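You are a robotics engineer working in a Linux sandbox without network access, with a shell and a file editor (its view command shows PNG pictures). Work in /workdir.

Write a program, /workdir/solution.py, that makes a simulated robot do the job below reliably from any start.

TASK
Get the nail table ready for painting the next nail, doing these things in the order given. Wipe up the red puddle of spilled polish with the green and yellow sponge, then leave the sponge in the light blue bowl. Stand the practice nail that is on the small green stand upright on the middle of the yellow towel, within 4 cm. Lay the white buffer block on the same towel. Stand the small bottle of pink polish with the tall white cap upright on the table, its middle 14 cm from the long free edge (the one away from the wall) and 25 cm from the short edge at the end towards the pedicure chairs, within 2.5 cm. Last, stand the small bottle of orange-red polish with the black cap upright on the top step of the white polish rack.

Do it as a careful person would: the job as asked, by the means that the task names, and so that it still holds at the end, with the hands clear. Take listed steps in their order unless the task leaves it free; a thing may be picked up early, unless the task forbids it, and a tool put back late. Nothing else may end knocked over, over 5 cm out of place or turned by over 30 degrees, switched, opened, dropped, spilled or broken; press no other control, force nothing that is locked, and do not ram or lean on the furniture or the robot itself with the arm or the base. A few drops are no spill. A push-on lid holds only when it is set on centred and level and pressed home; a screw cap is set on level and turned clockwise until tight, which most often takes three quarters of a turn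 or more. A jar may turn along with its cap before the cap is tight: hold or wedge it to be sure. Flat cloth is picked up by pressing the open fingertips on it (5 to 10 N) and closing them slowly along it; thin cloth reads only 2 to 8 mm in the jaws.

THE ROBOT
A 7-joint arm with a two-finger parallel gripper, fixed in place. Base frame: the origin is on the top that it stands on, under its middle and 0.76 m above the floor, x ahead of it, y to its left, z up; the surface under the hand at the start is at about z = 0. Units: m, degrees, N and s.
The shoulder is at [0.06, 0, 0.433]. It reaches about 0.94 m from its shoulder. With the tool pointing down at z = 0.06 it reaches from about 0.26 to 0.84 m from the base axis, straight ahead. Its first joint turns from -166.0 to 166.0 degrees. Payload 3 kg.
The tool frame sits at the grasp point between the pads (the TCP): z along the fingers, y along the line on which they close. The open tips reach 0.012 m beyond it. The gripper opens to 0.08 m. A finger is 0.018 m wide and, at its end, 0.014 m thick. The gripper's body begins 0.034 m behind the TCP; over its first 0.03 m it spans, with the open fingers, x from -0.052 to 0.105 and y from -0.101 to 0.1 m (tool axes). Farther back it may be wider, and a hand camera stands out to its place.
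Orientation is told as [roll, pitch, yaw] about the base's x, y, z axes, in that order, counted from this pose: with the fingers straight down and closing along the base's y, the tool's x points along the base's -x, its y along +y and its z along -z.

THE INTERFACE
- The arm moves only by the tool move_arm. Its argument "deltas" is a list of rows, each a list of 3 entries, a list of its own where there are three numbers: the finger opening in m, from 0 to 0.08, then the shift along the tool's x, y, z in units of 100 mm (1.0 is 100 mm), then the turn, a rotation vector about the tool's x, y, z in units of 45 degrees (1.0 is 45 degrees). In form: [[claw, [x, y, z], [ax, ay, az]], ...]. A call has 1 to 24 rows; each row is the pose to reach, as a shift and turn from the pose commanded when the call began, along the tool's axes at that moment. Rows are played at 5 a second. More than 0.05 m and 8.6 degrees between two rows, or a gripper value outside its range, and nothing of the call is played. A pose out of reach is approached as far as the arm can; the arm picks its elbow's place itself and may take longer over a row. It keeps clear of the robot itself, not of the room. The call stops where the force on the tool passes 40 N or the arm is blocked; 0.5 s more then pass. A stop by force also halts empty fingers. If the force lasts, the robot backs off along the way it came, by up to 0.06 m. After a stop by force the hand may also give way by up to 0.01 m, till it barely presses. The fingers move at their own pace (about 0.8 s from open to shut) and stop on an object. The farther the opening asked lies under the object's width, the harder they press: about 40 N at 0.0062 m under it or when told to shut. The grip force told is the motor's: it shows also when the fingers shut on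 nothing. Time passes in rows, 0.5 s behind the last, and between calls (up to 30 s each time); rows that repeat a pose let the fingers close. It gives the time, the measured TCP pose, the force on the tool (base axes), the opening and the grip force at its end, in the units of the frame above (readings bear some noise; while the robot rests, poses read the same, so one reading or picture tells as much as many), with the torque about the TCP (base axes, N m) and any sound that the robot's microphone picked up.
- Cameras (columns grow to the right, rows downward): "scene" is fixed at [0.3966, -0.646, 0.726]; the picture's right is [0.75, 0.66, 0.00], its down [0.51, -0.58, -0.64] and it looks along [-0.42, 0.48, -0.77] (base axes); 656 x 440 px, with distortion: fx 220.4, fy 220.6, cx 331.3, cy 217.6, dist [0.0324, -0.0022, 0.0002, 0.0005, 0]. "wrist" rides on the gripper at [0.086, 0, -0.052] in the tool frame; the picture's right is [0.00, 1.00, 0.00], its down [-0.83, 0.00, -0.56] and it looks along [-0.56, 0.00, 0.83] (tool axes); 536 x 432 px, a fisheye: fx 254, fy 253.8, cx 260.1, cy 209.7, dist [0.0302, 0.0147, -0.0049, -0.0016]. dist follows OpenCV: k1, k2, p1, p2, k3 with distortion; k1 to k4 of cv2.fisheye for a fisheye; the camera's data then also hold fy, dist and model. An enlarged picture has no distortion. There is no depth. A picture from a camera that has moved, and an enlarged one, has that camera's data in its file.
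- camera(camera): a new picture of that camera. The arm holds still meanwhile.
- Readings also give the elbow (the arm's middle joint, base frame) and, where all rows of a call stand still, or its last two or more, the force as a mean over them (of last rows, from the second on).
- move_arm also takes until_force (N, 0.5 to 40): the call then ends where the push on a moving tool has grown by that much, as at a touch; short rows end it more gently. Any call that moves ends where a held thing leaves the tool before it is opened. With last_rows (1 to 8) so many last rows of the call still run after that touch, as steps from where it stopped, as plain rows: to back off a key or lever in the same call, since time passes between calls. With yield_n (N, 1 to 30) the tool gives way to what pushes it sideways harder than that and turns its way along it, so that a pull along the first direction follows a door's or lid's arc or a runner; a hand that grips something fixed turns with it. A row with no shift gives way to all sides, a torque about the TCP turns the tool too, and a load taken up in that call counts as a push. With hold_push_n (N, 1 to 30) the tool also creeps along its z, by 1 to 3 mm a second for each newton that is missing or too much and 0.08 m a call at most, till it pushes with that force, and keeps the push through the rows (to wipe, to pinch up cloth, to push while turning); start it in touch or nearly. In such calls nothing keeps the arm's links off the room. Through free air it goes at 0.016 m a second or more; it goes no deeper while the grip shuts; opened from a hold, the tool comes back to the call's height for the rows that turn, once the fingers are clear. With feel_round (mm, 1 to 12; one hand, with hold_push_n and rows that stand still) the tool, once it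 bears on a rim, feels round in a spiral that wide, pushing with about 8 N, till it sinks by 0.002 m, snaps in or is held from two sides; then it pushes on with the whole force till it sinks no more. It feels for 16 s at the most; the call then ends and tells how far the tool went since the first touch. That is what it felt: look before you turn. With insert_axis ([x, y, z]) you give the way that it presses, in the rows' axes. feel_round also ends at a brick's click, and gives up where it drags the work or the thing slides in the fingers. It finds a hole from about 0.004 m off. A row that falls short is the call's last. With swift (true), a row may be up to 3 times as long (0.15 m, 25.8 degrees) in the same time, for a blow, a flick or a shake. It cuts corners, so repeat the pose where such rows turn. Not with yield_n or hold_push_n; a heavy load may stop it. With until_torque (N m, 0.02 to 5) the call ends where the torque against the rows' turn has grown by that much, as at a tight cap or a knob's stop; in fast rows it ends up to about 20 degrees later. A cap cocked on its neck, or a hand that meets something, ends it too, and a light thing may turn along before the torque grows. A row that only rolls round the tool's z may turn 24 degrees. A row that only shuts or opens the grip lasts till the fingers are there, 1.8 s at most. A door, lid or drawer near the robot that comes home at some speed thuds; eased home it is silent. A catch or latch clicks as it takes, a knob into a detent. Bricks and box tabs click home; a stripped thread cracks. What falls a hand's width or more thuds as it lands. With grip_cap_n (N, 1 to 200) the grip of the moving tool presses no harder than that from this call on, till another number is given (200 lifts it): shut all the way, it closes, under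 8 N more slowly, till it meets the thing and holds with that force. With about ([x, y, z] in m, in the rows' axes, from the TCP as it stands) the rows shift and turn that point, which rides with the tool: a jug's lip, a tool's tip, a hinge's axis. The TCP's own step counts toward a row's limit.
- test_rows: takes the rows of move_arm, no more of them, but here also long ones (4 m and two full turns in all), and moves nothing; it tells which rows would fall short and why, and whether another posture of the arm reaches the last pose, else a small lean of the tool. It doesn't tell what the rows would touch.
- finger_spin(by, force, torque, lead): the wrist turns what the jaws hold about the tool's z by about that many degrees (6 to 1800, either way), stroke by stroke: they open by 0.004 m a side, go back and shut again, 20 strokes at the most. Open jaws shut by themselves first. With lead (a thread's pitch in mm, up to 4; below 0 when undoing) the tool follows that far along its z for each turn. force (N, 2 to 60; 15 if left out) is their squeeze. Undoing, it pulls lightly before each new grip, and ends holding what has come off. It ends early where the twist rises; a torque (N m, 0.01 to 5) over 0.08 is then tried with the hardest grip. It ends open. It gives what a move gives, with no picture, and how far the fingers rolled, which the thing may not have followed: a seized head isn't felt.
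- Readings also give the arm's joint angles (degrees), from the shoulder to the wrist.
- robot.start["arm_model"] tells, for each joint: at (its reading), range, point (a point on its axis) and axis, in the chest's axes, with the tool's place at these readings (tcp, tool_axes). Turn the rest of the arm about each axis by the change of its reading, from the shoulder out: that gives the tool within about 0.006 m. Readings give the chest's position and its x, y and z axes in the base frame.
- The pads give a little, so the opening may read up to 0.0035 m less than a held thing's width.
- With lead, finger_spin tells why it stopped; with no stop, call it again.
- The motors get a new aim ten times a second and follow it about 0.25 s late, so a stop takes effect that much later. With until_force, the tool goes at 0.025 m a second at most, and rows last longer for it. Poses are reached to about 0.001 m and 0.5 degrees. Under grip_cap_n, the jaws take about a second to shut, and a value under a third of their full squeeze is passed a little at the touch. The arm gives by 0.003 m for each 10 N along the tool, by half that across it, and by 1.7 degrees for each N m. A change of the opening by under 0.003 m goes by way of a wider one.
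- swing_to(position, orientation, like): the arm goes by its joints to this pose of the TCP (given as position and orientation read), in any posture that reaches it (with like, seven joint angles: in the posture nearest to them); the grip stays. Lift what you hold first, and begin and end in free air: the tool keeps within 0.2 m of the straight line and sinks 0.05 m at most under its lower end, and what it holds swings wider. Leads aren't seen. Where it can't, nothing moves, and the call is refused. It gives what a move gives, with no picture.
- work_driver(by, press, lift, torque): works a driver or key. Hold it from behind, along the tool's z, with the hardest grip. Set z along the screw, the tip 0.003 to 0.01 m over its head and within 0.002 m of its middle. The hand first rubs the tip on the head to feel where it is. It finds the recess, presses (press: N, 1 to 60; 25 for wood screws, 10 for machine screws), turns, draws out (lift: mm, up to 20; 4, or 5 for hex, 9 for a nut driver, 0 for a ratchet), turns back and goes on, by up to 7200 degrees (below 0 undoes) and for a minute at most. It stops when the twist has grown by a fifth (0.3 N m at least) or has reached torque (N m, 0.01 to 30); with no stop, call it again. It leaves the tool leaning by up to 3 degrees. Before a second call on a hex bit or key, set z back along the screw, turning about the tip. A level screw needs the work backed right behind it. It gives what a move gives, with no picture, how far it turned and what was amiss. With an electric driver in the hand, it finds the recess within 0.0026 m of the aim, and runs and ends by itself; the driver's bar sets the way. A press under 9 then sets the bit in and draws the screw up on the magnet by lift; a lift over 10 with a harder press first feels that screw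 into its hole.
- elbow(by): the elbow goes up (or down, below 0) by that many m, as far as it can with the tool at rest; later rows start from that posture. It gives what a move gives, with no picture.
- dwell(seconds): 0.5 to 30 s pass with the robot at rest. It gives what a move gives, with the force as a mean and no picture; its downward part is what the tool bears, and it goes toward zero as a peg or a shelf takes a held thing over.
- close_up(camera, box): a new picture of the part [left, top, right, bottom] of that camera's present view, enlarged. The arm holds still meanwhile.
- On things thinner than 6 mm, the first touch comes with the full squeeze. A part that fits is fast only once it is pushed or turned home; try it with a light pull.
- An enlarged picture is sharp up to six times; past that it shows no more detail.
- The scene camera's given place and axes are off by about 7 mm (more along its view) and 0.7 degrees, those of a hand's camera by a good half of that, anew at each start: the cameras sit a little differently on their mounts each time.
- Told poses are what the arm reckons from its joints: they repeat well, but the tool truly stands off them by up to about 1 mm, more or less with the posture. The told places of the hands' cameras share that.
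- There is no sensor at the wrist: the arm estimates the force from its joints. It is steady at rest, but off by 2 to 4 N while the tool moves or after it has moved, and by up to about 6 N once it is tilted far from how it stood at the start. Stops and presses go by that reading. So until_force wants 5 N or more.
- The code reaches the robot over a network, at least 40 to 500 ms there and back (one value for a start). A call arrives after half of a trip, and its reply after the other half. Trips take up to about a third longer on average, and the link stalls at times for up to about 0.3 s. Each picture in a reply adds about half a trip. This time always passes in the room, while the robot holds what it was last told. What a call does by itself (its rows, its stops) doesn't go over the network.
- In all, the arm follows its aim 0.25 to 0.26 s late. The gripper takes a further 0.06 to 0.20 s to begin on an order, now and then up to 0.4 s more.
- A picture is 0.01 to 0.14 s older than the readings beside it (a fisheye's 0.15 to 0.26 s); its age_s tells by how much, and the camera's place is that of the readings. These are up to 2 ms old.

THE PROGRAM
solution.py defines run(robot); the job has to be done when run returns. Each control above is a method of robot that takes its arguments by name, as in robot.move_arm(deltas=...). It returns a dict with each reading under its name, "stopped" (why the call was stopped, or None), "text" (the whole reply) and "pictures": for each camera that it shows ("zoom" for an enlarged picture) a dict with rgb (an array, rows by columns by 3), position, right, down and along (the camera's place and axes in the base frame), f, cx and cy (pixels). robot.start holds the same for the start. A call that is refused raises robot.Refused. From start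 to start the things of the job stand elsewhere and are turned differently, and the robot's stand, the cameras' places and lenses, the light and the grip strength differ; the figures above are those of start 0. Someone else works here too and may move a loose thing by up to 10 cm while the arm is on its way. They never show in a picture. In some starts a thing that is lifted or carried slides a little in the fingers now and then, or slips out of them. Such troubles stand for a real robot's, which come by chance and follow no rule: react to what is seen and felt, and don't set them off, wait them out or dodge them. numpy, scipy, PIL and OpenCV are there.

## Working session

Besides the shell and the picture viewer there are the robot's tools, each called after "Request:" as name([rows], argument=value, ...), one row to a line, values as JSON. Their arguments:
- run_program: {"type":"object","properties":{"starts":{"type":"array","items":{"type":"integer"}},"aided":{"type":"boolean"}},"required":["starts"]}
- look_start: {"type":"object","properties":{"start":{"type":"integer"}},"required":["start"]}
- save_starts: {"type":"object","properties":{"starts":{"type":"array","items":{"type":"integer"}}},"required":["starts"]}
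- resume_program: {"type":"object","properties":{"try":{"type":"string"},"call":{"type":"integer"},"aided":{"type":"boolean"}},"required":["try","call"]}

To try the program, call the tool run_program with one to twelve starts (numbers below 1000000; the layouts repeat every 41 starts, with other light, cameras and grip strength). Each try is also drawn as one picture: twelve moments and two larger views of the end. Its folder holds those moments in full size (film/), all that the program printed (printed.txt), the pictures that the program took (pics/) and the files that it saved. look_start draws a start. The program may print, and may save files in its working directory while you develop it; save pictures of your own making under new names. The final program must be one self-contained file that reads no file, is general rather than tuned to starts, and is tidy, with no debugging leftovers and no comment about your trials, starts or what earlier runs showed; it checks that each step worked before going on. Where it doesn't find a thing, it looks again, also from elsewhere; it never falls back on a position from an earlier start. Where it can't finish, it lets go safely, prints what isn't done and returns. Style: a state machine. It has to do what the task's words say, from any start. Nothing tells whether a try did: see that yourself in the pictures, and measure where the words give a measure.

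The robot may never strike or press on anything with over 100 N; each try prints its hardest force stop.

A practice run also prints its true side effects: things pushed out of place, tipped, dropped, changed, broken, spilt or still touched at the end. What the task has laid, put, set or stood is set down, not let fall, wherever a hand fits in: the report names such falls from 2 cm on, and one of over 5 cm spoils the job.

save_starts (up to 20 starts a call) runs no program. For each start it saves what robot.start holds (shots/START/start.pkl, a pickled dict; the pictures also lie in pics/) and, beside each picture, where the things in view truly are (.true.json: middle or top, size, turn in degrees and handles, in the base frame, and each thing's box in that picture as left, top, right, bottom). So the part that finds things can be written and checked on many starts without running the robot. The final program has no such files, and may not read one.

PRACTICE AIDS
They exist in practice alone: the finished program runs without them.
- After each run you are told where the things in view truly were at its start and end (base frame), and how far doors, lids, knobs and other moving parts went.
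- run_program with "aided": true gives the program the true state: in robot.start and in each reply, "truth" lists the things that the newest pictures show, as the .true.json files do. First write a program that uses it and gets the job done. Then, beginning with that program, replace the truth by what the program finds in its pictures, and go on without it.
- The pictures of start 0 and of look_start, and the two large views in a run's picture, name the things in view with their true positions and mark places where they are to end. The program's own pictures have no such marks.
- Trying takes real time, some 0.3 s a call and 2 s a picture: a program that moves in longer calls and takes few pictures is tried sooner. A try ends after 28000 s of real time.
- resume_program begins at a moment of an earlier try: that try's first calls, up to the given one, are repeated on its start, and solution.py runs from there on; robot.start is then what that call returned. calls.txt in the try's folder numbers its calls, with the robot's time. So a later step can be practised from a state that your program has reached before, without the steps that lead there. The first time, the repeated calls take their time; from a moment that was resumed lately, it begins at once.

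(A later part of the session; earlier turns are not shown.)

View /workdir/dev/m0.png

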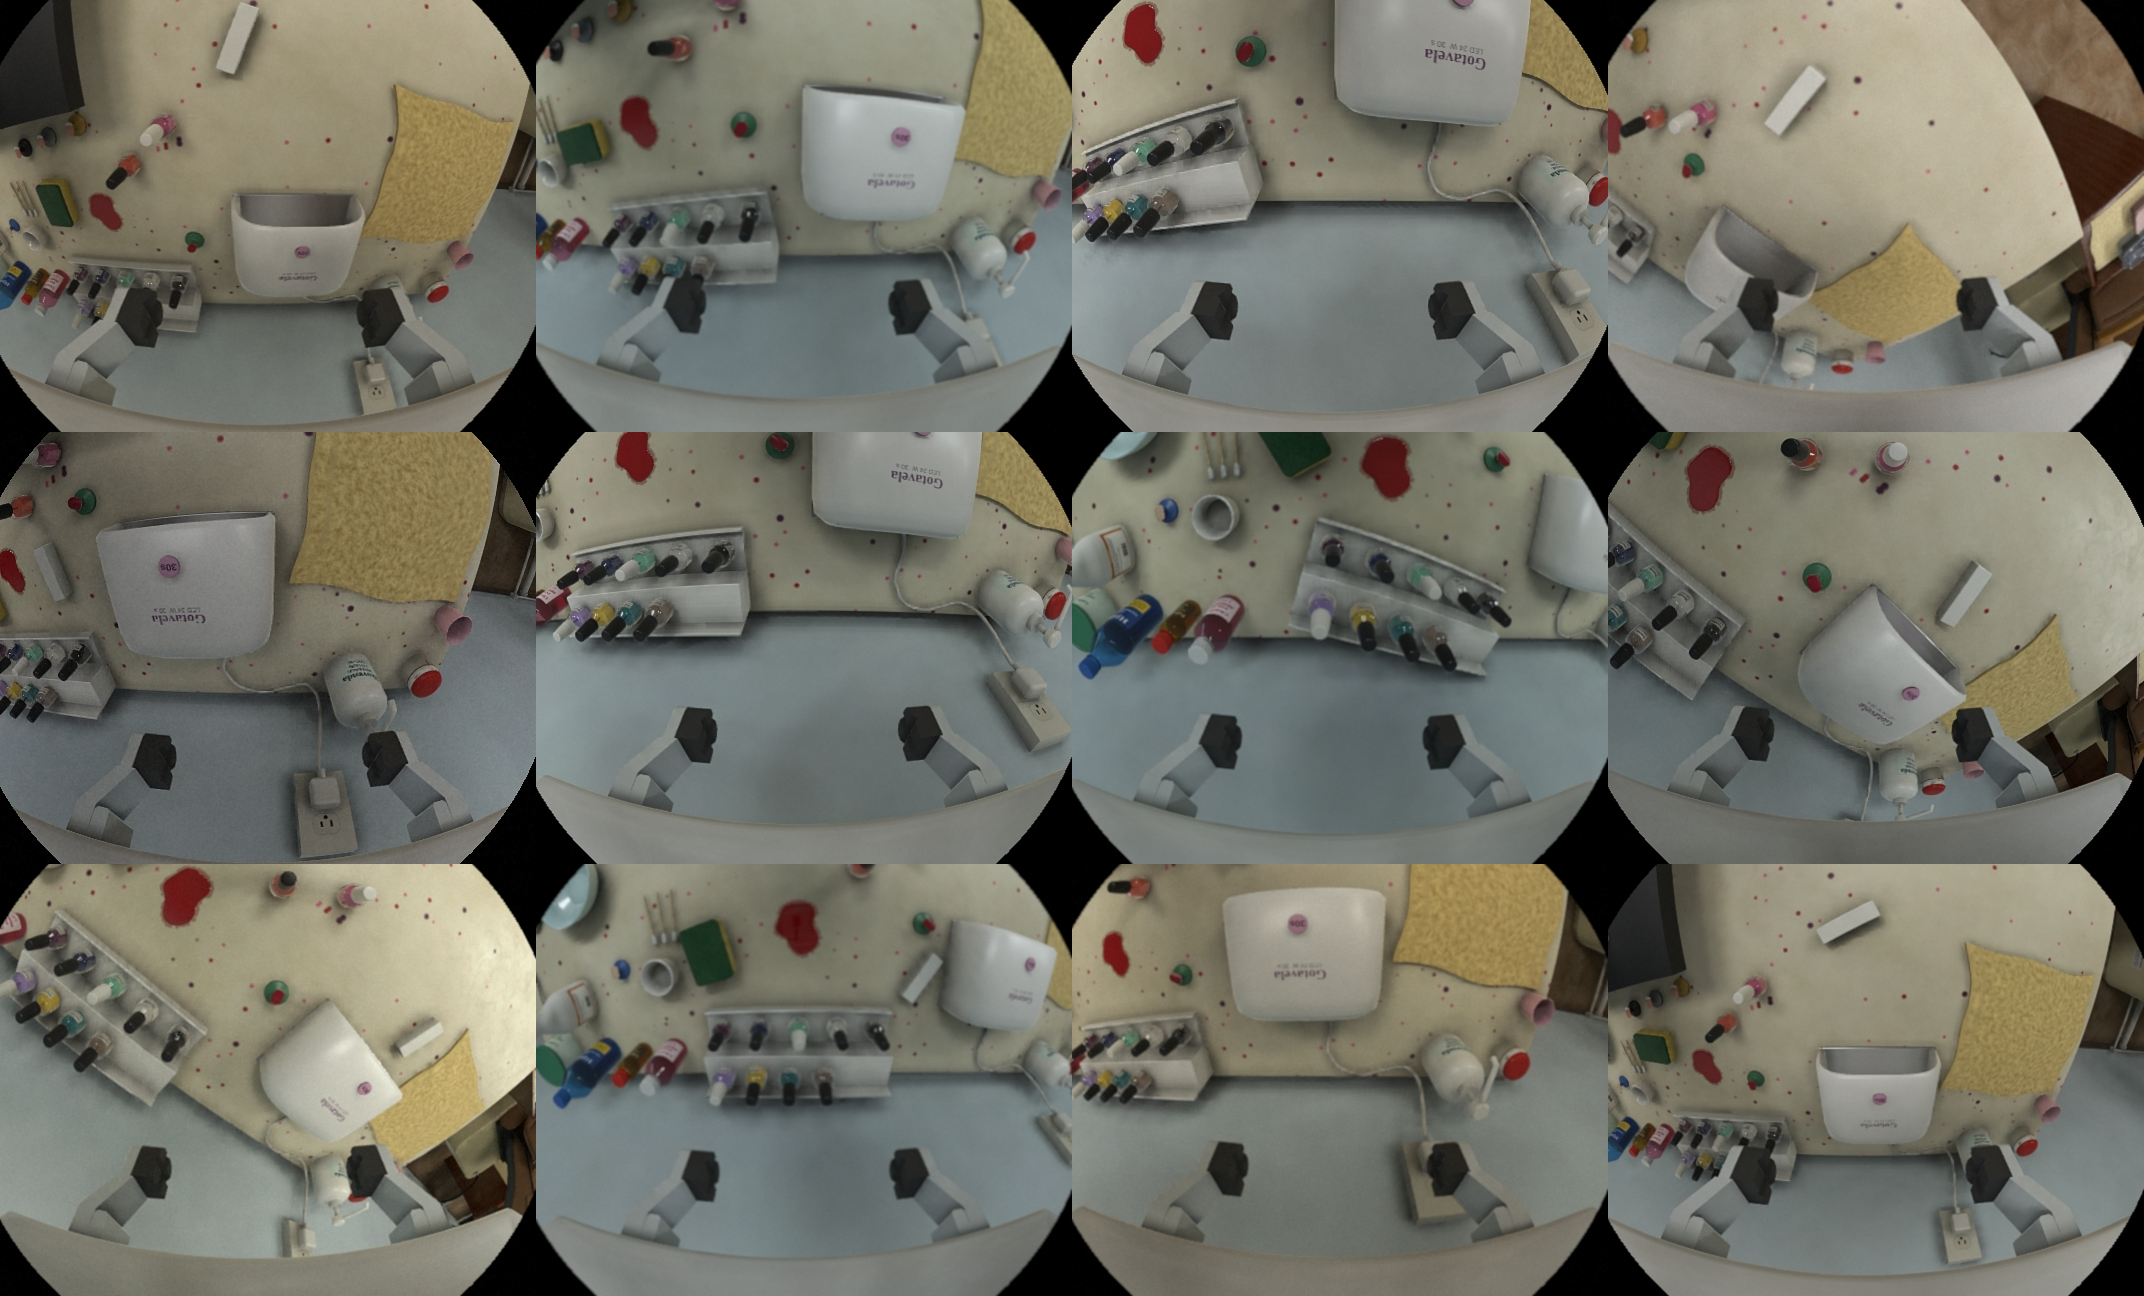

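```bash
cd /workdir; python3 -c "
import cv2,numpy as np
ss=[2,3,11,13,14,16,24,33,35]
ims=[cv2.imread(f'shots/{s}/pics/000_scene.png') for s in ss]
print([i.shape for i in ims])
cv2.imwrite(f'dev/m2.png',np.vstack([np.hstack(ims[i*3:i*3+3]) for i in range(3)]))
"; cat shots/3/pics/000_wrist.json; echo; cat shots/9/pics/000_wrist.json
```

```text
[(440, 656, 3), (440, 656, 3), (440, 656, 3), (440, 656, 3), (440, 656, 3), (440, 656, 3), (440, 656, 3), (440, 656, 3), (440, 656, 3)]
{"position": [0.3015, 0.2888, 0.3137], "right": [0.0, 1.0, -0.0004], "down": [0.8274, 0.0002, 0.5615], "along": [0.5615, -0.0004, -0.8274], "f": 254.0, "cx": 260.1, "cy": 209.7, "fy": 253.8, "dist": [0.0302, 0.0147, -0.0049, -0.0016], "model": "fisheye", "age_s": 0.207}
{"position": [0.3548, 0.0894, 0.4121], "right": [0.0016, 1.0, 0.001], "down": [0.8269, -0.0019, 0.5623], "along": [0.5623, -0.0, -0.8269], "f": 254.0, "cx": 260.1, "cy": 209.7, "fy": 253.8, "dist": [0.0302, 0.0147, -0.0049, -0.0016], "model": "fisheye", "age_s": 0.202}
```

View /workdir/dev/m2.png

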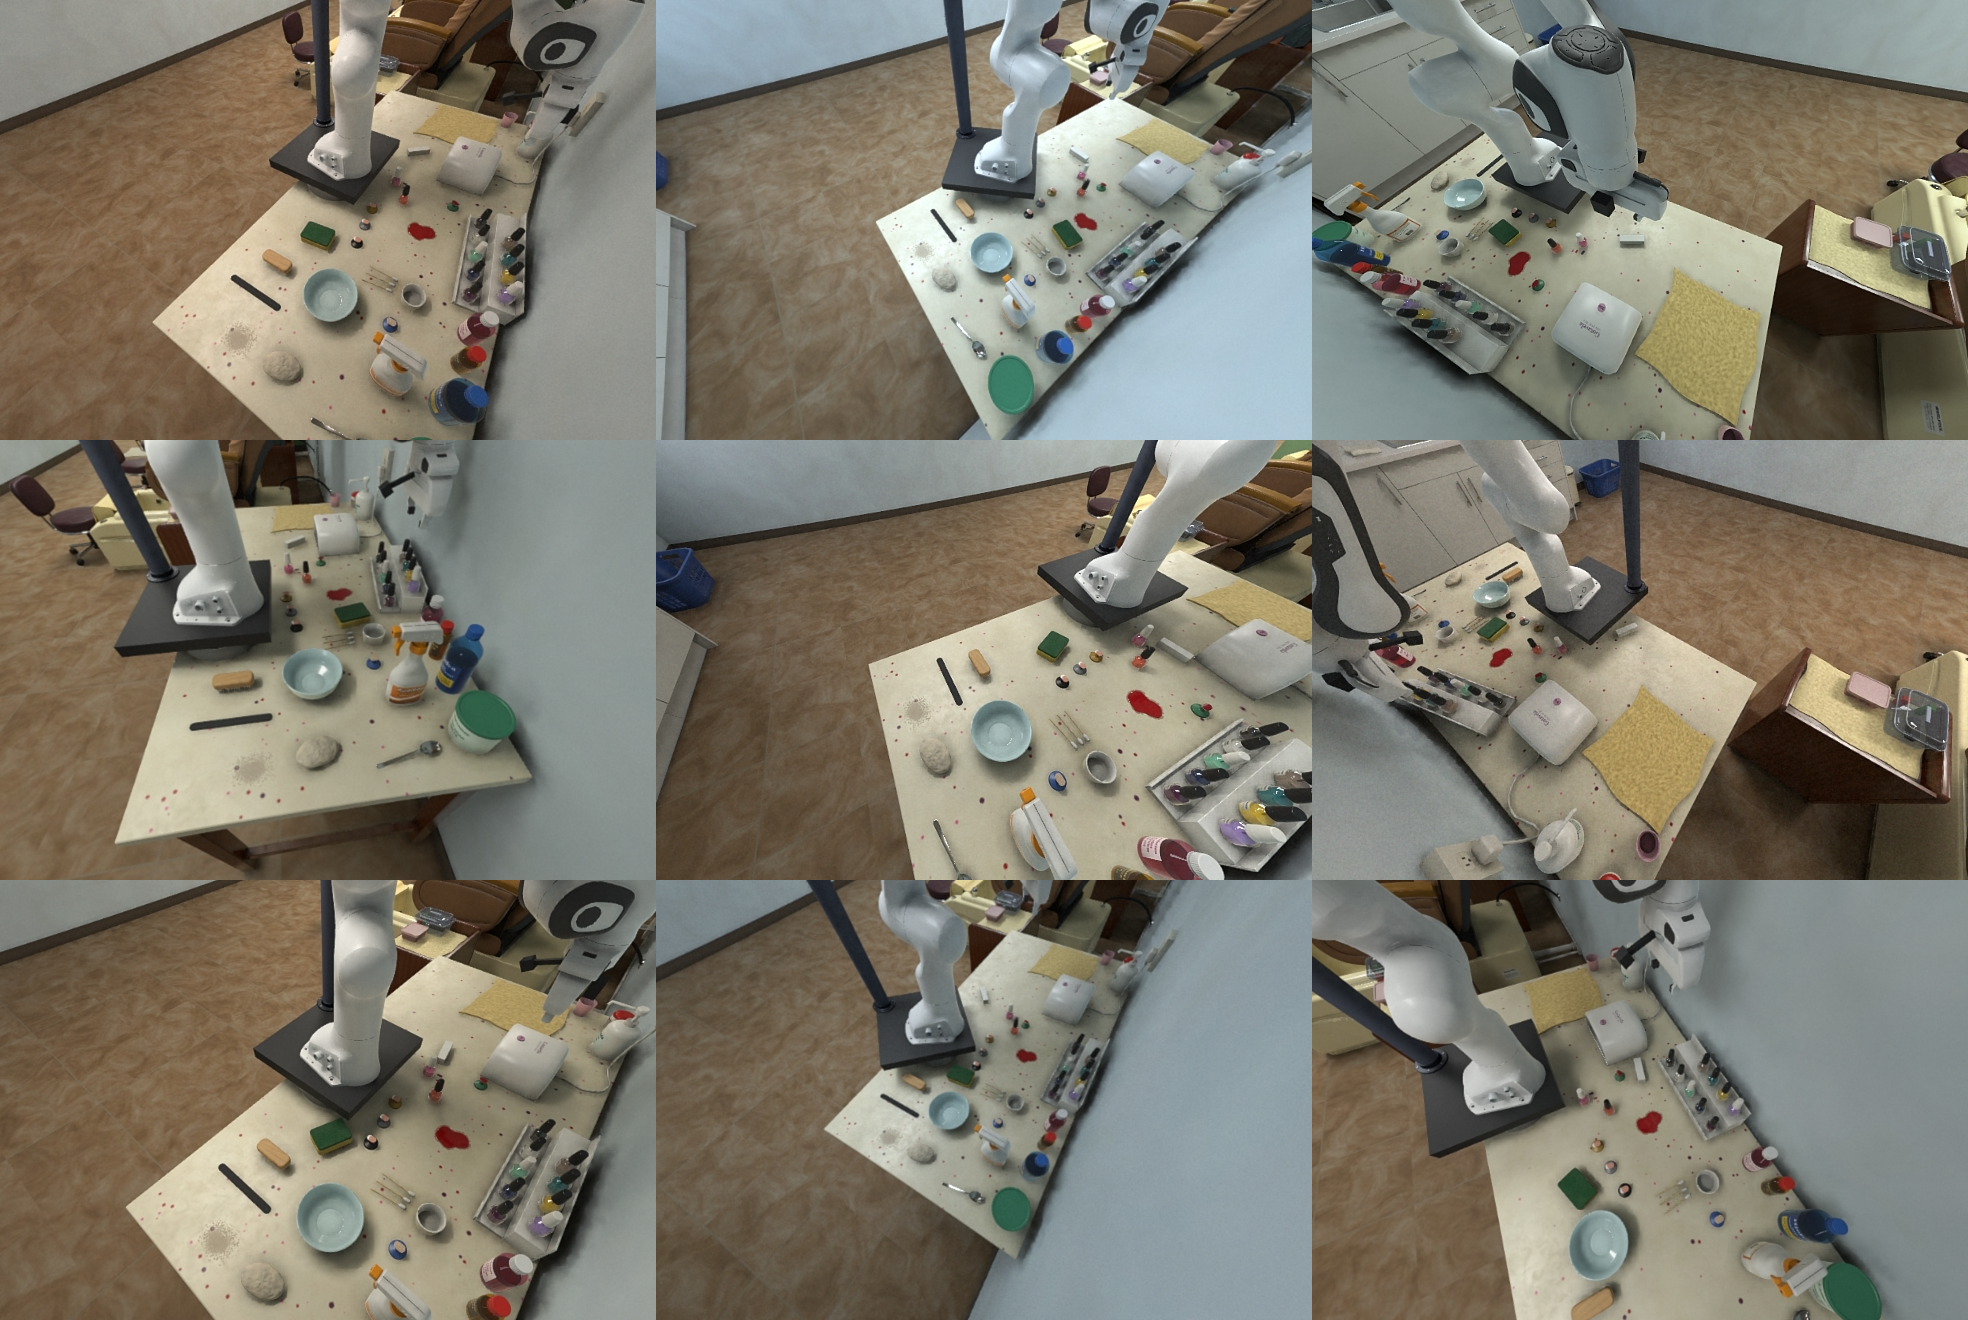

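Request:
save_starts(starts=[40,41,42,44])

```text
shots/40: start.pkl, pics/000_scene.true.json, pics/000_wrist.true.json
shots/41: start.pkl, pics/000_scene.true.json, pics/000_wrist.true.json
shots/42: start.pkl, pics/000_scene.true.json, pics/000_wrist.true.json
shots/44: start.pkl, pics/000_scene.true.json, pics/000_wrist.true.json
```

```bash
cd /workdir; cat > dev/base.py <<'E'
import numpy as np, cv2, pickle, time
from scipy.spatial.transform import Rotation as Rot
DOWN = np.diag([-1.0, 1.0, -1.0])
def R_of(o): return Rot.from_euler('xyz', o, degrees=True).as_matrix() @ DOWN
def o_of(R): return Rot.from_matrix(R @ DOWN.T).as_euler('xyz', degrees=True)
def ori(yaw, pitch=0, roll=0): return R_of([roll, pitch, yaw])
class Arm:
    def __init__(s, robot):
        s.r = robot; s.take(robot.start); s.claw = 0.08; s.log=[]
    def take(s, d):
        s.d = d
        if 'position' in d:
            s.p = np.array(d['position']); s.R = R_of(d['orientation'])
        return d
    def line(s, p, R=None, claw=None, step=0.04, astep=8, **kw):
        R = s.R if R is None else R
        if claw is not None: s.claw = claw
        p = np.array(p, float)
        for it in range(6):
            dp = s.R.T @ (p - s.p); rv = Rot.from_matrix(s.R.T @ R).as_rotvec(degrees=True)
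            n = max(1, int(np.ceil(np.linalg.norm(dp) / step)), int(np.ceil(np.linalg.norm(rv) / astep)))
            rows = [[s.claw, list(dp * k / n * 10), list(rv * k / n / 45)] for k in range(1, min(n, 24) + 1)]
            d = s.take(s.r.move_arm(deltas=rows, **kw))
            if n <= 24 or d['stopped']: break
        return d
    def swing(s, p, R, like=None):
        kw = {} if like is None else {'like': list(like)}
        return s.take(s.r.swing_to(position=list(map(float, p)), orientation=list(map(float, o_of(R))), **kw))
    def shot(s, cam='wrist', box=None, tag=''):
        d = s.r.camera(camera=cam) if box is None else s.r.close_up(camera=cam, box=[int(b) for b in box])
        s.log.append((tag, {k: v for k, v in s.d.items() if k != 'pictures'}, d))
        return d
    def save(s, name='log.pkl'): pickle.dump(s.log, open(name, 'wb'))
def project(pic, X):
    X = np.atleast_2d(X) - pic['position']
    c = X @ np.array([pic['right'], pic['down'], pic['along']]).T
    k = pic.get('dist'); fy = pic.get('fy', pic['f'])
    if pic.get('model') == 'fisheye':
        r = np.hypot(c[:, 0], c[:, 1]) + 1e-12; t = np.arctan2(r, c[:, 2])
        u = c[:, :2] * (t * (1 + k[0]*t**2 + k[1]*t**4 + k[2]*t**6 + k[3]*t**8) / r)[:, None]
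    else:
        u = c[:, :2] / c[:, 2:]
        if k is not None:
            r2 = (u**2).sum(1, keepdims=True); u = u * (1 + k[0]*r2 + k[1]*r2**2)
    return u * [pic['f'], fy] + [pic['cx'], pic['cy']]
E
cat dev/base.py > solution.py; cat >> solution.py <<'E'

def run(robot):
    a = Arm(robot)
    T = {t['name']: t for t in robot.start['truth']} if isinstance(robot.start['truth'], list) else robot.start['truth']
    print(list(T))
    t0=time.time()
    d = a.line([0.25, 0.35, 0.40], ori(0)); print(d['text'], list(d), list(d['pictures']), time.time()-t0)
    def look(tag, names=()):
        d = a.shot(tag=tag); pic = d['pictures']['wrist']
        print(tag, a.d['position'], a.d['orientation'], a.d['joint angles'], a.d['stopped'], list(d))
        for n, half in names:
            c = T[n].get('centre', T[n].get('top'))
            u = project(pic, c)[0]
            z = a.shot(box=[u[0]-half, u[1]-half*0.8, u[0]+half, u[1]+half*0.8], tag=n)
            print({k: (v if k != 'rgb' else v.shape) for k, v in z['pictures']['zoom'].items()})
    look('a')
    d = a.swing([0.2, 0.3, 0.45], ori(45, 20)); print(d['text']); look('b')
    a.swing([0.2, 0.55, 0.42], ori(20, 20)); look('c')
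    a.swing([0.3, 0.1, 0.42], ori(0, 25)); look('d')
    a.swing([0.25, -0.2, 0.42], ori(-20, 25)); look('e')
    a.swing([0.42, 0.2, 0.2], ori(0, 0)); look('f', [('top step of the polish rack', 110), ('practice nail on the green stand', 40)])
    a.shot('scene', tag='s1')
    pic = a.log[-1][2]['pictures']['scene']; u = project(pic, a.p + [0, 0, 0.08])[0]
    a.shot('scene', box=[u[0]-90, u[1]-70, u[0]+90, u[1]+70], tag='hand')
    a.swing([0.36, 0.2, 0.16], ori(150, 0)); look('g', [('pink polish', 45), ('coral polish', 45)])
    u = project(pic, a.p + [0, 0, 0.08])[0]
    a.shot('scene', box=[u[0]-90, u[1]-70, u[0]+90, u[1]+70], tag='hand')
    a.swing([0.4, 0.0, 0.16], ori(90, 0)); look('h', [('practice nail on the green stand', 40)])
    a.swing([0.4, 0.0, 0.3], ori(180, 0)); look('i')
    print(robot.test_rows(deltas=[[0.08, [-2, 0, 2.4], [0, 0, 0]]]))
    a.save()
E
```

```text
(no output)
```

Request:
run_program(starts=[0], aided=true)

```text
start 0: the program ran to its end; ended at 26 s after 27 calls; force stops 0; side effects: sponge was laid on the spill, not wiped over it; picture: runs/005_start0/film.png
truly, at the start (base frame, m): sponge middle [0.327, 0.041, 0.016]; soak bowl middle [0.23, -0.255, 0.028], turned 100.0 degrees; practice nail on the green stand middle [0.422, 0.316, 0.013], turned 147.0 degrees; yellow hand towel middle [0.287, 0.782, 0.003], its own corners [[0.133, 0.632, 0.003], [0.415, 0.627, 0.003], [0.431, 0.914, 0.003], [0.148, 0.92, 0.003]], 100% lying open; white buffer block middle [0.087, 0.411, 0.013], turned -21.0 degrees; pink polish middle [0.2, 0.3, 0.025], turned -90.0 degrees; nail table top [0.255, 0.225, 0.0], turned 0.0 degrees; coral polish middle [0.26, 0.23, 0.025], turned -70.0 degrees; top step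 of the polish rack top [0.585, 0.14, 0.061], turned 0.0 degrees; nail lamp key middle [0.36, 0.5, 0.099], slid to -0.0 (shut 0.0, open 0.002); pink polish brush cap middle [0.2, 0.3, 0.042], turned -90.0 degrees; coral polish brush cap middle [0.26, 0.23, 0.042], turned -70.0 degrees; nail lamp middle [0.4, 0.5, 0.049], turned 0.0 degrees; practice nail on the gold stand middle [0.185, 0.14, 0.013], turned 0.0 degrees; black polish brush cap middle [0.523, 0.27, 0.054], turned -88.0 degrees
truly, at the end (base frame, m): sponge middle [0.327, 0.041, 0.016]; soak bowl middle [0.23, -0.255, 0.028], turned 100.0 degrees; practice nail on the green stand middle [0.422, 0.316, 0.013], turned 147.0 degrees; yellow hand towel middle [0.287, 0.782, 0.003], its own corners [[0.133, 0.632, 0.003], [0.415, 0.627, 0.003], [0.431, 0.914, 0.003], [0.148, 0.92, 0.003]], 100% lying open; white buffer block middle [0.087, 0.411, 0.013], turned -21.0 degrees; pink polish middle [0.2, 0.3, 0.025], turned -90.0 degrees; nail table top [0.255, 0.225, 0.0], turned 0.0 degrees; coral polish middle [0.26, 0.23, 0.025], turned -70.0 degrees; top step of the polish rack top [0.585, 0.14, 0.061], turned 0.0 degrees; lilac polish brush cap middle [0.587, 0.015, 0.104], turned -100.0 degrees; plum polish brush cap middle [0.523, 0.01, 0.054], turned -90.0 degrees; polish remover cap middle [0.57, -0.1, 0.124], turned -90.0 degrees; yellow polish brush cap middle [0.587, 0.07, 0.104], turned -80.0 degrees; navy polish brush cap middle [0.523, 0.075, 0.054], turned -82.0 degrees; teal polish brush cap middle [0.587, 0.125, 0.104], turned -94.0 degrees; lilac polish middle [0.587, 0.015, 0.087], turned -100.0 degrees
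truly, parts that move: nail lamp key slides from 0 (shut) to 2 (open) mm: -0 at the start, -0 to -0 on the way, -0 at the end; sanitiser spray trigger turns from 0 (shut) to 20 (open) degrees: -0 at the start, -0 to -0 on the way, -0 at the end
)", 'truth': [{'name': 'sponge', 'centre': [0.327, 0.041, 0.016], 'corners': [[0.283, 0.073, 0.003], [0.281, 0.013, 0.003], [0.37, 0.009, 0.017], [0.373, 0.069, 0.003]], 'top_z': 0.032}, {'name': 'soak bowl', 'centre': [0.23, -0.255, 0.028], 'size': [0.14, 0.136, 0.056], 'yaw': 100.0, 'tilt': 0, 'foot_top_z': [0.0, 0.056]}, {'name': 'practice nail on the green stand', 'centre': [0.422, 0.316, 0.013], 'size': [0.038, 0.038, 0.026], 'yaw': 147.0, 'tilt': 0, 'foot_top_z': [0.0, 0.026]}, {'name': 'yellow hand towel', 'centre': [0.287, 0.782, 0.003], 'corners': [[0.148, 0.92, 0.003], [0.133, 0.632, 0.003], [0.415, 0.627, 0.003], [0.431, 0.914, 0.003]], 'top_z': 0.006, 'own_corners': [[0.133, 0.632, 0.003], [0.415, 0.627, 0.003], [0.431, 0.914, 0.003], [0.148, 0.92, 0.003]], 'lies_open': 1.0}, {'name': 'white buffer block', 'centre': [0.087, 0.411, 0.013], 'size': [0.09, 0.025, 0.025], 'yaw': -21.0, 'tilt': 0, 'foot_top_z': [0.0, 0.025]}, {'name': 'pink polish', 'centre': [0.2, 0.3, 0.025], 'size': [0.034, 0.034, 0.049], 'yaw': -90.0, 'tilt': 0, 'foot_top_z': [0.0, 0.049]}, {'name': 'nail table', 'top': [0.255, 0.225, 0.0], 'size': [0.72, 1.4], 'yaw': 0.0}, {'name': 'coral polish', 'centre': [0.26, 0.23, 0.025], 'size': [0.034, 0.034, 0.049], 'yaw': -70.0, 'tilt': 0, 'foot_top_z': [0.0, 0.049]}, {'name': 'top step of the polish rack', 'top': [0.585, 0.14, 0.061], 'size': [0.056, 0.31], 'yaw': 0.0}, {'name': 'lilac polish brush cap', 'centre': [0.587, 0.015, 0.104], 'size': [0.022, 0.022, 0.068], 'yaw': -100.0, 'tilt': 0, 'foot_top_z':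 [0.071, 0.138]}, {'name': 'plum polish brush cap', 'centre': [0.523, 0.01, 0.054], 'size': [0.022, 0.022, 0.068], 'yaw': -90.0, 'tilt': 0, 'foot_top_z': [0.021, 0.088]}, {'name': 'polish remover cap', 'centre': [0.57, -0.1, 0.124], 'size': [0.029, 0.029, 0.016], 'yaw': -90.0, 'tilt': 0, 'foot_top_z': [0.116, 0.132]}, {'name': 'yellow polish brush cap', 'centre': [0.587, 0.07, 0.104], 'size': [0.022, 0.022, 0.068], 'yaw': -80.0, 'tilt': 0, 'foot_top_z': [0.071, 0.138]}, {'name': 'navy polish brush cap', 'centre': [0.523, 0.075, 0.054], 'size': [0.022, 0.022, 0.068], 'yaw': -82.0, 'tilt': 0, 'foot_top_z': [0.021, 0.088]}, {'name': 'teal polish brush cap', 'centre': [0.587, 0.125, 0.104], 'size': [0.022, 0.022, 0.068], 'yaw': -94.0, 'tilt': 0, 'foot_top_z': [0.071, 0.138]}, {'name': 'lilac polish', 'centre': [0.587, 0.015, 0.087], 'size': [0.034, 0.034, 0.049], 'yaw': -100.0, 'tilt': 0, 'foot_top_z': [0.062, 0.111]}], 'pictures': {}}
```

```bash
cd /workdir/runs/005_start0; ls . pics film; cut -c1-420 printed.txt; cat calls.txt | cut -c1-160 | head -30
```

```text
.:
calls.txt
film
film.png
log.pkl
pics
printed.txt
solution.py

film:
00_0s.png
01_6s.png
02_6s.png
03_13s.png
04_13s.png
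05_14s.png
06_14s.png
07_19s.png
08_19s.png
09_25s.png
10_25s.png
11_26s.png

pics:
000_scene.json
000_scene.png
000_wrist.json
000_wrist.png
002_wrist.json
002_wrist.png
004_wrist.json
004_wrist.png
007_wrist.json
007_wrist.png
009_wrist.json
009_wrist.png
011_wrist.json
011_wrist.png
014_wrist.json
014_wrist.png
015_zoom.json
015_zoom.png
016_zoom.json
016_zoom.png
017_scene.json
017_scene.png
018_zoom.json
018_zoom.png
020_wrist.json
020_wrist.png
021_zoom.json
021_zoom.png
022_zoom.json
022_zoom.png
023_zoom.json
023_zoom.png
026_wrist.json
026_wrist.png
027_zoom.json
027_zoom.png
030_wrist.json
030_wrist.png
['sponge', 'soak bowl', 'practice nail on the green stand', 'yellow hand towel', 'white buffer block', 'pink polish', 'nail table', 'coral polish', 'top step of the polish rack', 'nail lamp key', 'pink polish brush cap', 'coral polish brush cap', 'nail lamp', 'practice nail on the gold stand', 'black polish brush cap']
time_s: 1.4
position: [0.2501, 0.3492, 0.4004]
orientation: [0.2, 0.1, 0.0]
ft_force: [-0.7, -0.4, 0.4]
wrist_torque: [0.09, 0.02, 0.0]
finger_gap: 0.08
gripper_force: 0.0
joint angles: [63.9, -24.3, -2.4, 148.5, -1.0, 55.7, 62.2]
elbow: [0.039, -0.051, 0.7549]
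joints allow a turn about the tool's z of: [60.0, -320.0]
chest position: [0.0001, -0.0001, 0.4329]
chest axes: [[1.0, 0.0, 0.0], [0.0, 1.0, 0.0], [0.0, 0.0, 1.0]] ['stopped', 'text', 'time_s', 'position', 'orientation', 'ft_force', 'wrist_torque', 'finger_gap', 'gripper_force', 'joint angles', 'elbow', "joints allow a turn about the tool's z of", 'chest position', 'chest axes', 'truth', 'pictures'] [] 3.1007628440856934
a [0.2501, 0.3492, 0.4004] [0.2, 0.1, 0.0] [63.9, -24.3, -2.4, 148.5, -1.0, 55.7, 62.2] None ['stopped', 'text', 'taken', 'truth', 'pictures']
time_s: 3.5
position: [0.2002, 0.2998, 0.4498]
orientation: [-0.1, 19.9, 45.1]
ft_force: [-0.5, -1.2, 1.4]
wrist_torque: [0.06, -0.05, -0.1]
finger_gap: 0.08
gripper_force: 0.0
joint angles: [87.8, -29.6, -23.0, 140.7, -3.2, 85.3, 25.0]
elbow: [0.089, -0.0909, 0.7449]
chest position: [0.0001, -0.0001, 0.4329]
chest axes: [[1.0, 0.0, 0.0], [0.0, 1.0, 0.0], [0.0, 0.0, 1.0]]
b [0.2002, 0.2998, 0.4498] [-0.1, 19.9, 45.1] [87.8, -29.6, -23.0, 140.7, -3.2, 85.3, 25.0] None ['stopped', 'text', 'taken', 'truth', 'pictures']
c [0.1997, 0.5504, 0.42] [-0.3, 20.1, 19.8] [70.1, 11.5, 0.7, 104.0, 15.5, 78.1, 46.0] None ['stopped', 'text', 'taken', 'truth', 'pictures']
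d [0.2997, 0.1, 0.4195] [0.2, 24.8, 0.3] [24.1, -36.6, -6.4, 152.3, 4.5, 87.5, 18.4] None ['stopped', 'text', 'taken', 'truth', 'pictures']
e [0.2496, -0.2004, 0.42] [0.3, 24.9, -20.0] [-5.1, -39.0, -31.4, 148.9, -21.4, 92.1, -1.9] None ['stopped', 'text', 'taken', 'truth', 'pictures']
f [0.4199, 0.2, 0.2001] [-0.3, 0.2, 0.0] [30.0, 5.8, -0.9, 153.9, -0.2, 20.6, 29.3] None ['stopped', 'text', 'taken', 'truth', 'pictures']
{'position': array([0.3343, 0.2005, 0.2525]), 'right': array([-0.0012,  1.    , -0.0032]), 'down': array([0.8293, 0.0028, 0.5588]), 'along': array([ 0.5588, -0.002 , -0.8293]), 'f': 476.3, 'cx': 401.1, 'cy': 61.3, 'age_s': 0.188, 'rgb': (536, 536, 3)}
{'position': array([0.3344, 0.2004, 0.2525]), 'right': array([-0.0011,  1.    , -0.0032]), 'down': array([0.8293, 0.0026, 0.5588]), 'along': array([ 0.5588, -0.002 , -0.8293]), 'f': 1316.1, 'cx': -372.4, 'cy': 613.8, 'age_s': 0.169, 'rgb': (536, 536, 3)}
g [0.3604, 0.1999, 0.1604] [0.1, 0.0, 150.0] [-8.1, 11.5, 33.8, 160.3, -32.7, 12.1, -92.7] None ['stopped', 'text', 'taken', 'truth', 'pictures']
{'position': array([0.4358, 0.1572, 0.2124]), 'right': array([-0.5006, -0.8657,  0.0032]), 'down': array([-0.7144,  0.4152,  0.5632]), 'along': array([-0.4889,  0.2796, -0.8263]), 'f': 1376.0, 'cx': 298.9, 'cy': -288.2, 'age_s': 0.166, 'rgb': (536, 536, 3)}
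{'position': array([0.4358, 0.1572, 0.2124]), 'right': array([-0.5008, -0.8656,  0.0033]), 'down': array([-0.7143,  0.4154,  0.5632]), 'along': array([-0.4889,  0.2797, -0.8263]), 'f': 1437.7, 'cx': 129.2, 'cy': -14.0, 'age_s': 0.17, 'rgb': (536, 536, 3)}
h [0.3993, 0.0002, 0.16] [-0.2, -0.1, 90.1] [-71.0, 17.5, 56.6, 160.9, -58.4, 17.0, -48.6] None ['stopped', 'text', 'taken', 'truth', 'pictures']
{'position': array([ 0.4004, -0.0862,  0.2118]), 'right': array([-1.    , -0.0046, -0.0016]), 'down': array([-0.0046,  0.8261,  0.5636]), 'along': array([-0.0013,  0.5635, -0.8261]), 'f': 1472.6, 'cx': 363.4, 'cy': -577.5, 'age_s': 0.172, 'rgb': (536, 536, 3)}
i [0.4002, -0.0004, 0.3002] [0.1, -0.2, -180.0] [-109.8, 73.6, 105.6, 158.5, -69.5, 80.5, -130.8] None ['stopped', 'text', 'taken', 'truth', 'pictures']
{'stopped': None, 'text': "would fall short: row 1 (row 1: the arm would meet the robot's body; short by 0.22 m and 0.0 degrees; no clear posture reaches the last pose from here; it does with the tool turned by [-11.0, 11.0, 0.0] degrees about the base axes)", 'would fall short': "row 1 (row 1: the arm would meet the robot's body; short by 0.22 m and 0.0 degrees; no clear posture reaches the last pose from here; it d
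1 1.4 s move_arm
2 1.6 s camera
3 3.5 s swing_to
4 3.6 s camera
5 5.8 s swing_to
6 5.9 s camera
7 8.3 s swing_to
8 8.4 s camera
9 10.2 s swing_to
10 10.4 s camera
11 13.1 s swing_to
12 13.3 s camera
13 13.5 s close_up
14 13.8 s close_up
15 14.1 s camera
16 14.4 s close_up
17 18.1 s swing_to
18 18.3 s camera
19 18.6 s close_up
20 18.9 s close_up
21 19.2 s close_up
22 21.9 s swing_to
23 22.0 s camera
24 22.3 s close_up
25 25.2 s swing_to
26 25.6 s camera
27 25.8 s test_rows
```

View /workdir/runs/005_start0/film.png

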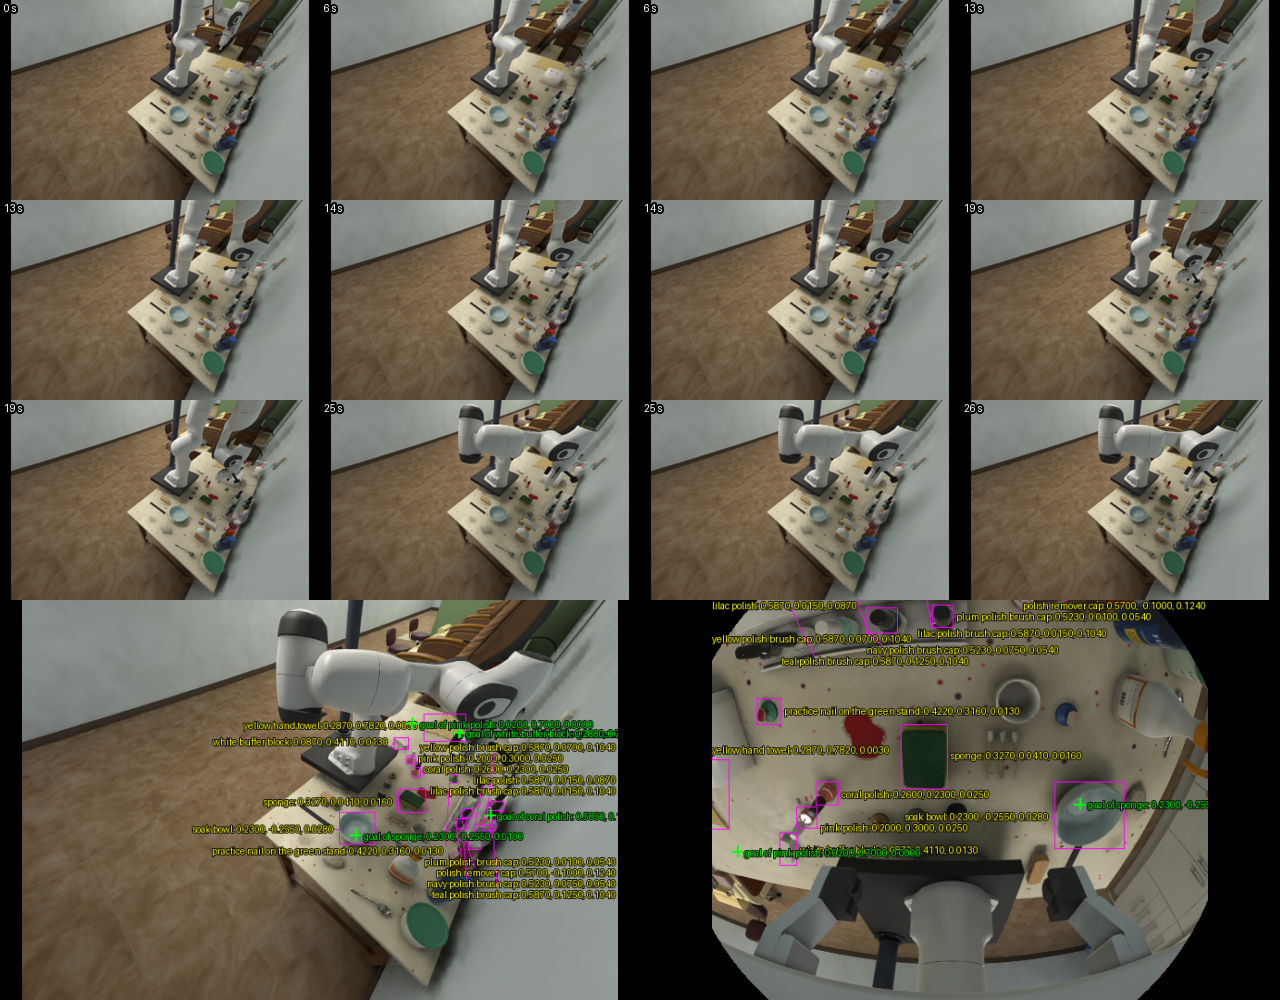

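```bash
cd /workdir; cat > dev/mont.py <<'E'
import sys,cv2,numpy as np
def mont(ims,cols,out,w=536,h=None):
    h=h or max(int(i.shape[0]*w/i.shape[1]) for i in ims)
    T=[]
    for i in ims:
        s=min(w/i.shape[1],h/i.shape[0]); i=cv2.resize(i,(int(i.shape[1]*s),int(i.shape[0]*s)),interpolation=cv2.INTER_AREA if s<1 else cv2.INTER_LINEAR)
        if i.ndim==2: i=cv2.cvtColor(i,cv2.COLOR_GRAY2BGR)
        t=np.zeros((h,w,3),np.uint8); t[:i.shape[0],:i.shape[1]]=i; T.append(t)
    while len(T)%cols: T.append(np.zeros((h,w,3),np.uint8))
    cv2.imwrite(out,np.vstack([np.hstack(T[i:i+cols]) for i in range(0,len(T),cols)]))
if __name__=='__main__':
    mont([cv2.imread(f) for f in sys.argv[4:]],int(sys.argv[2]),sys.argv[1],int(sys.argv[3]))
E
P=runs/005_start0/pics; python3 dev/mont.py dev/m.png 4 480 $P/015_zoom.png $P/016_zoom.png $P/021_zoom.png $P/022_zoom.png $P/018_zoom.png $P/023_zoom.png $P/027_zoom.png $P/030_wrist.png; python3 dev/mont.py dev/m1.png 3 536 $P/002_wrist.png $P/004_wrist.png $P/007_wrist.png $P/009_wrist.png $P/011_wrist.png $P/014_wrist.png
```

```text
(no output)
```

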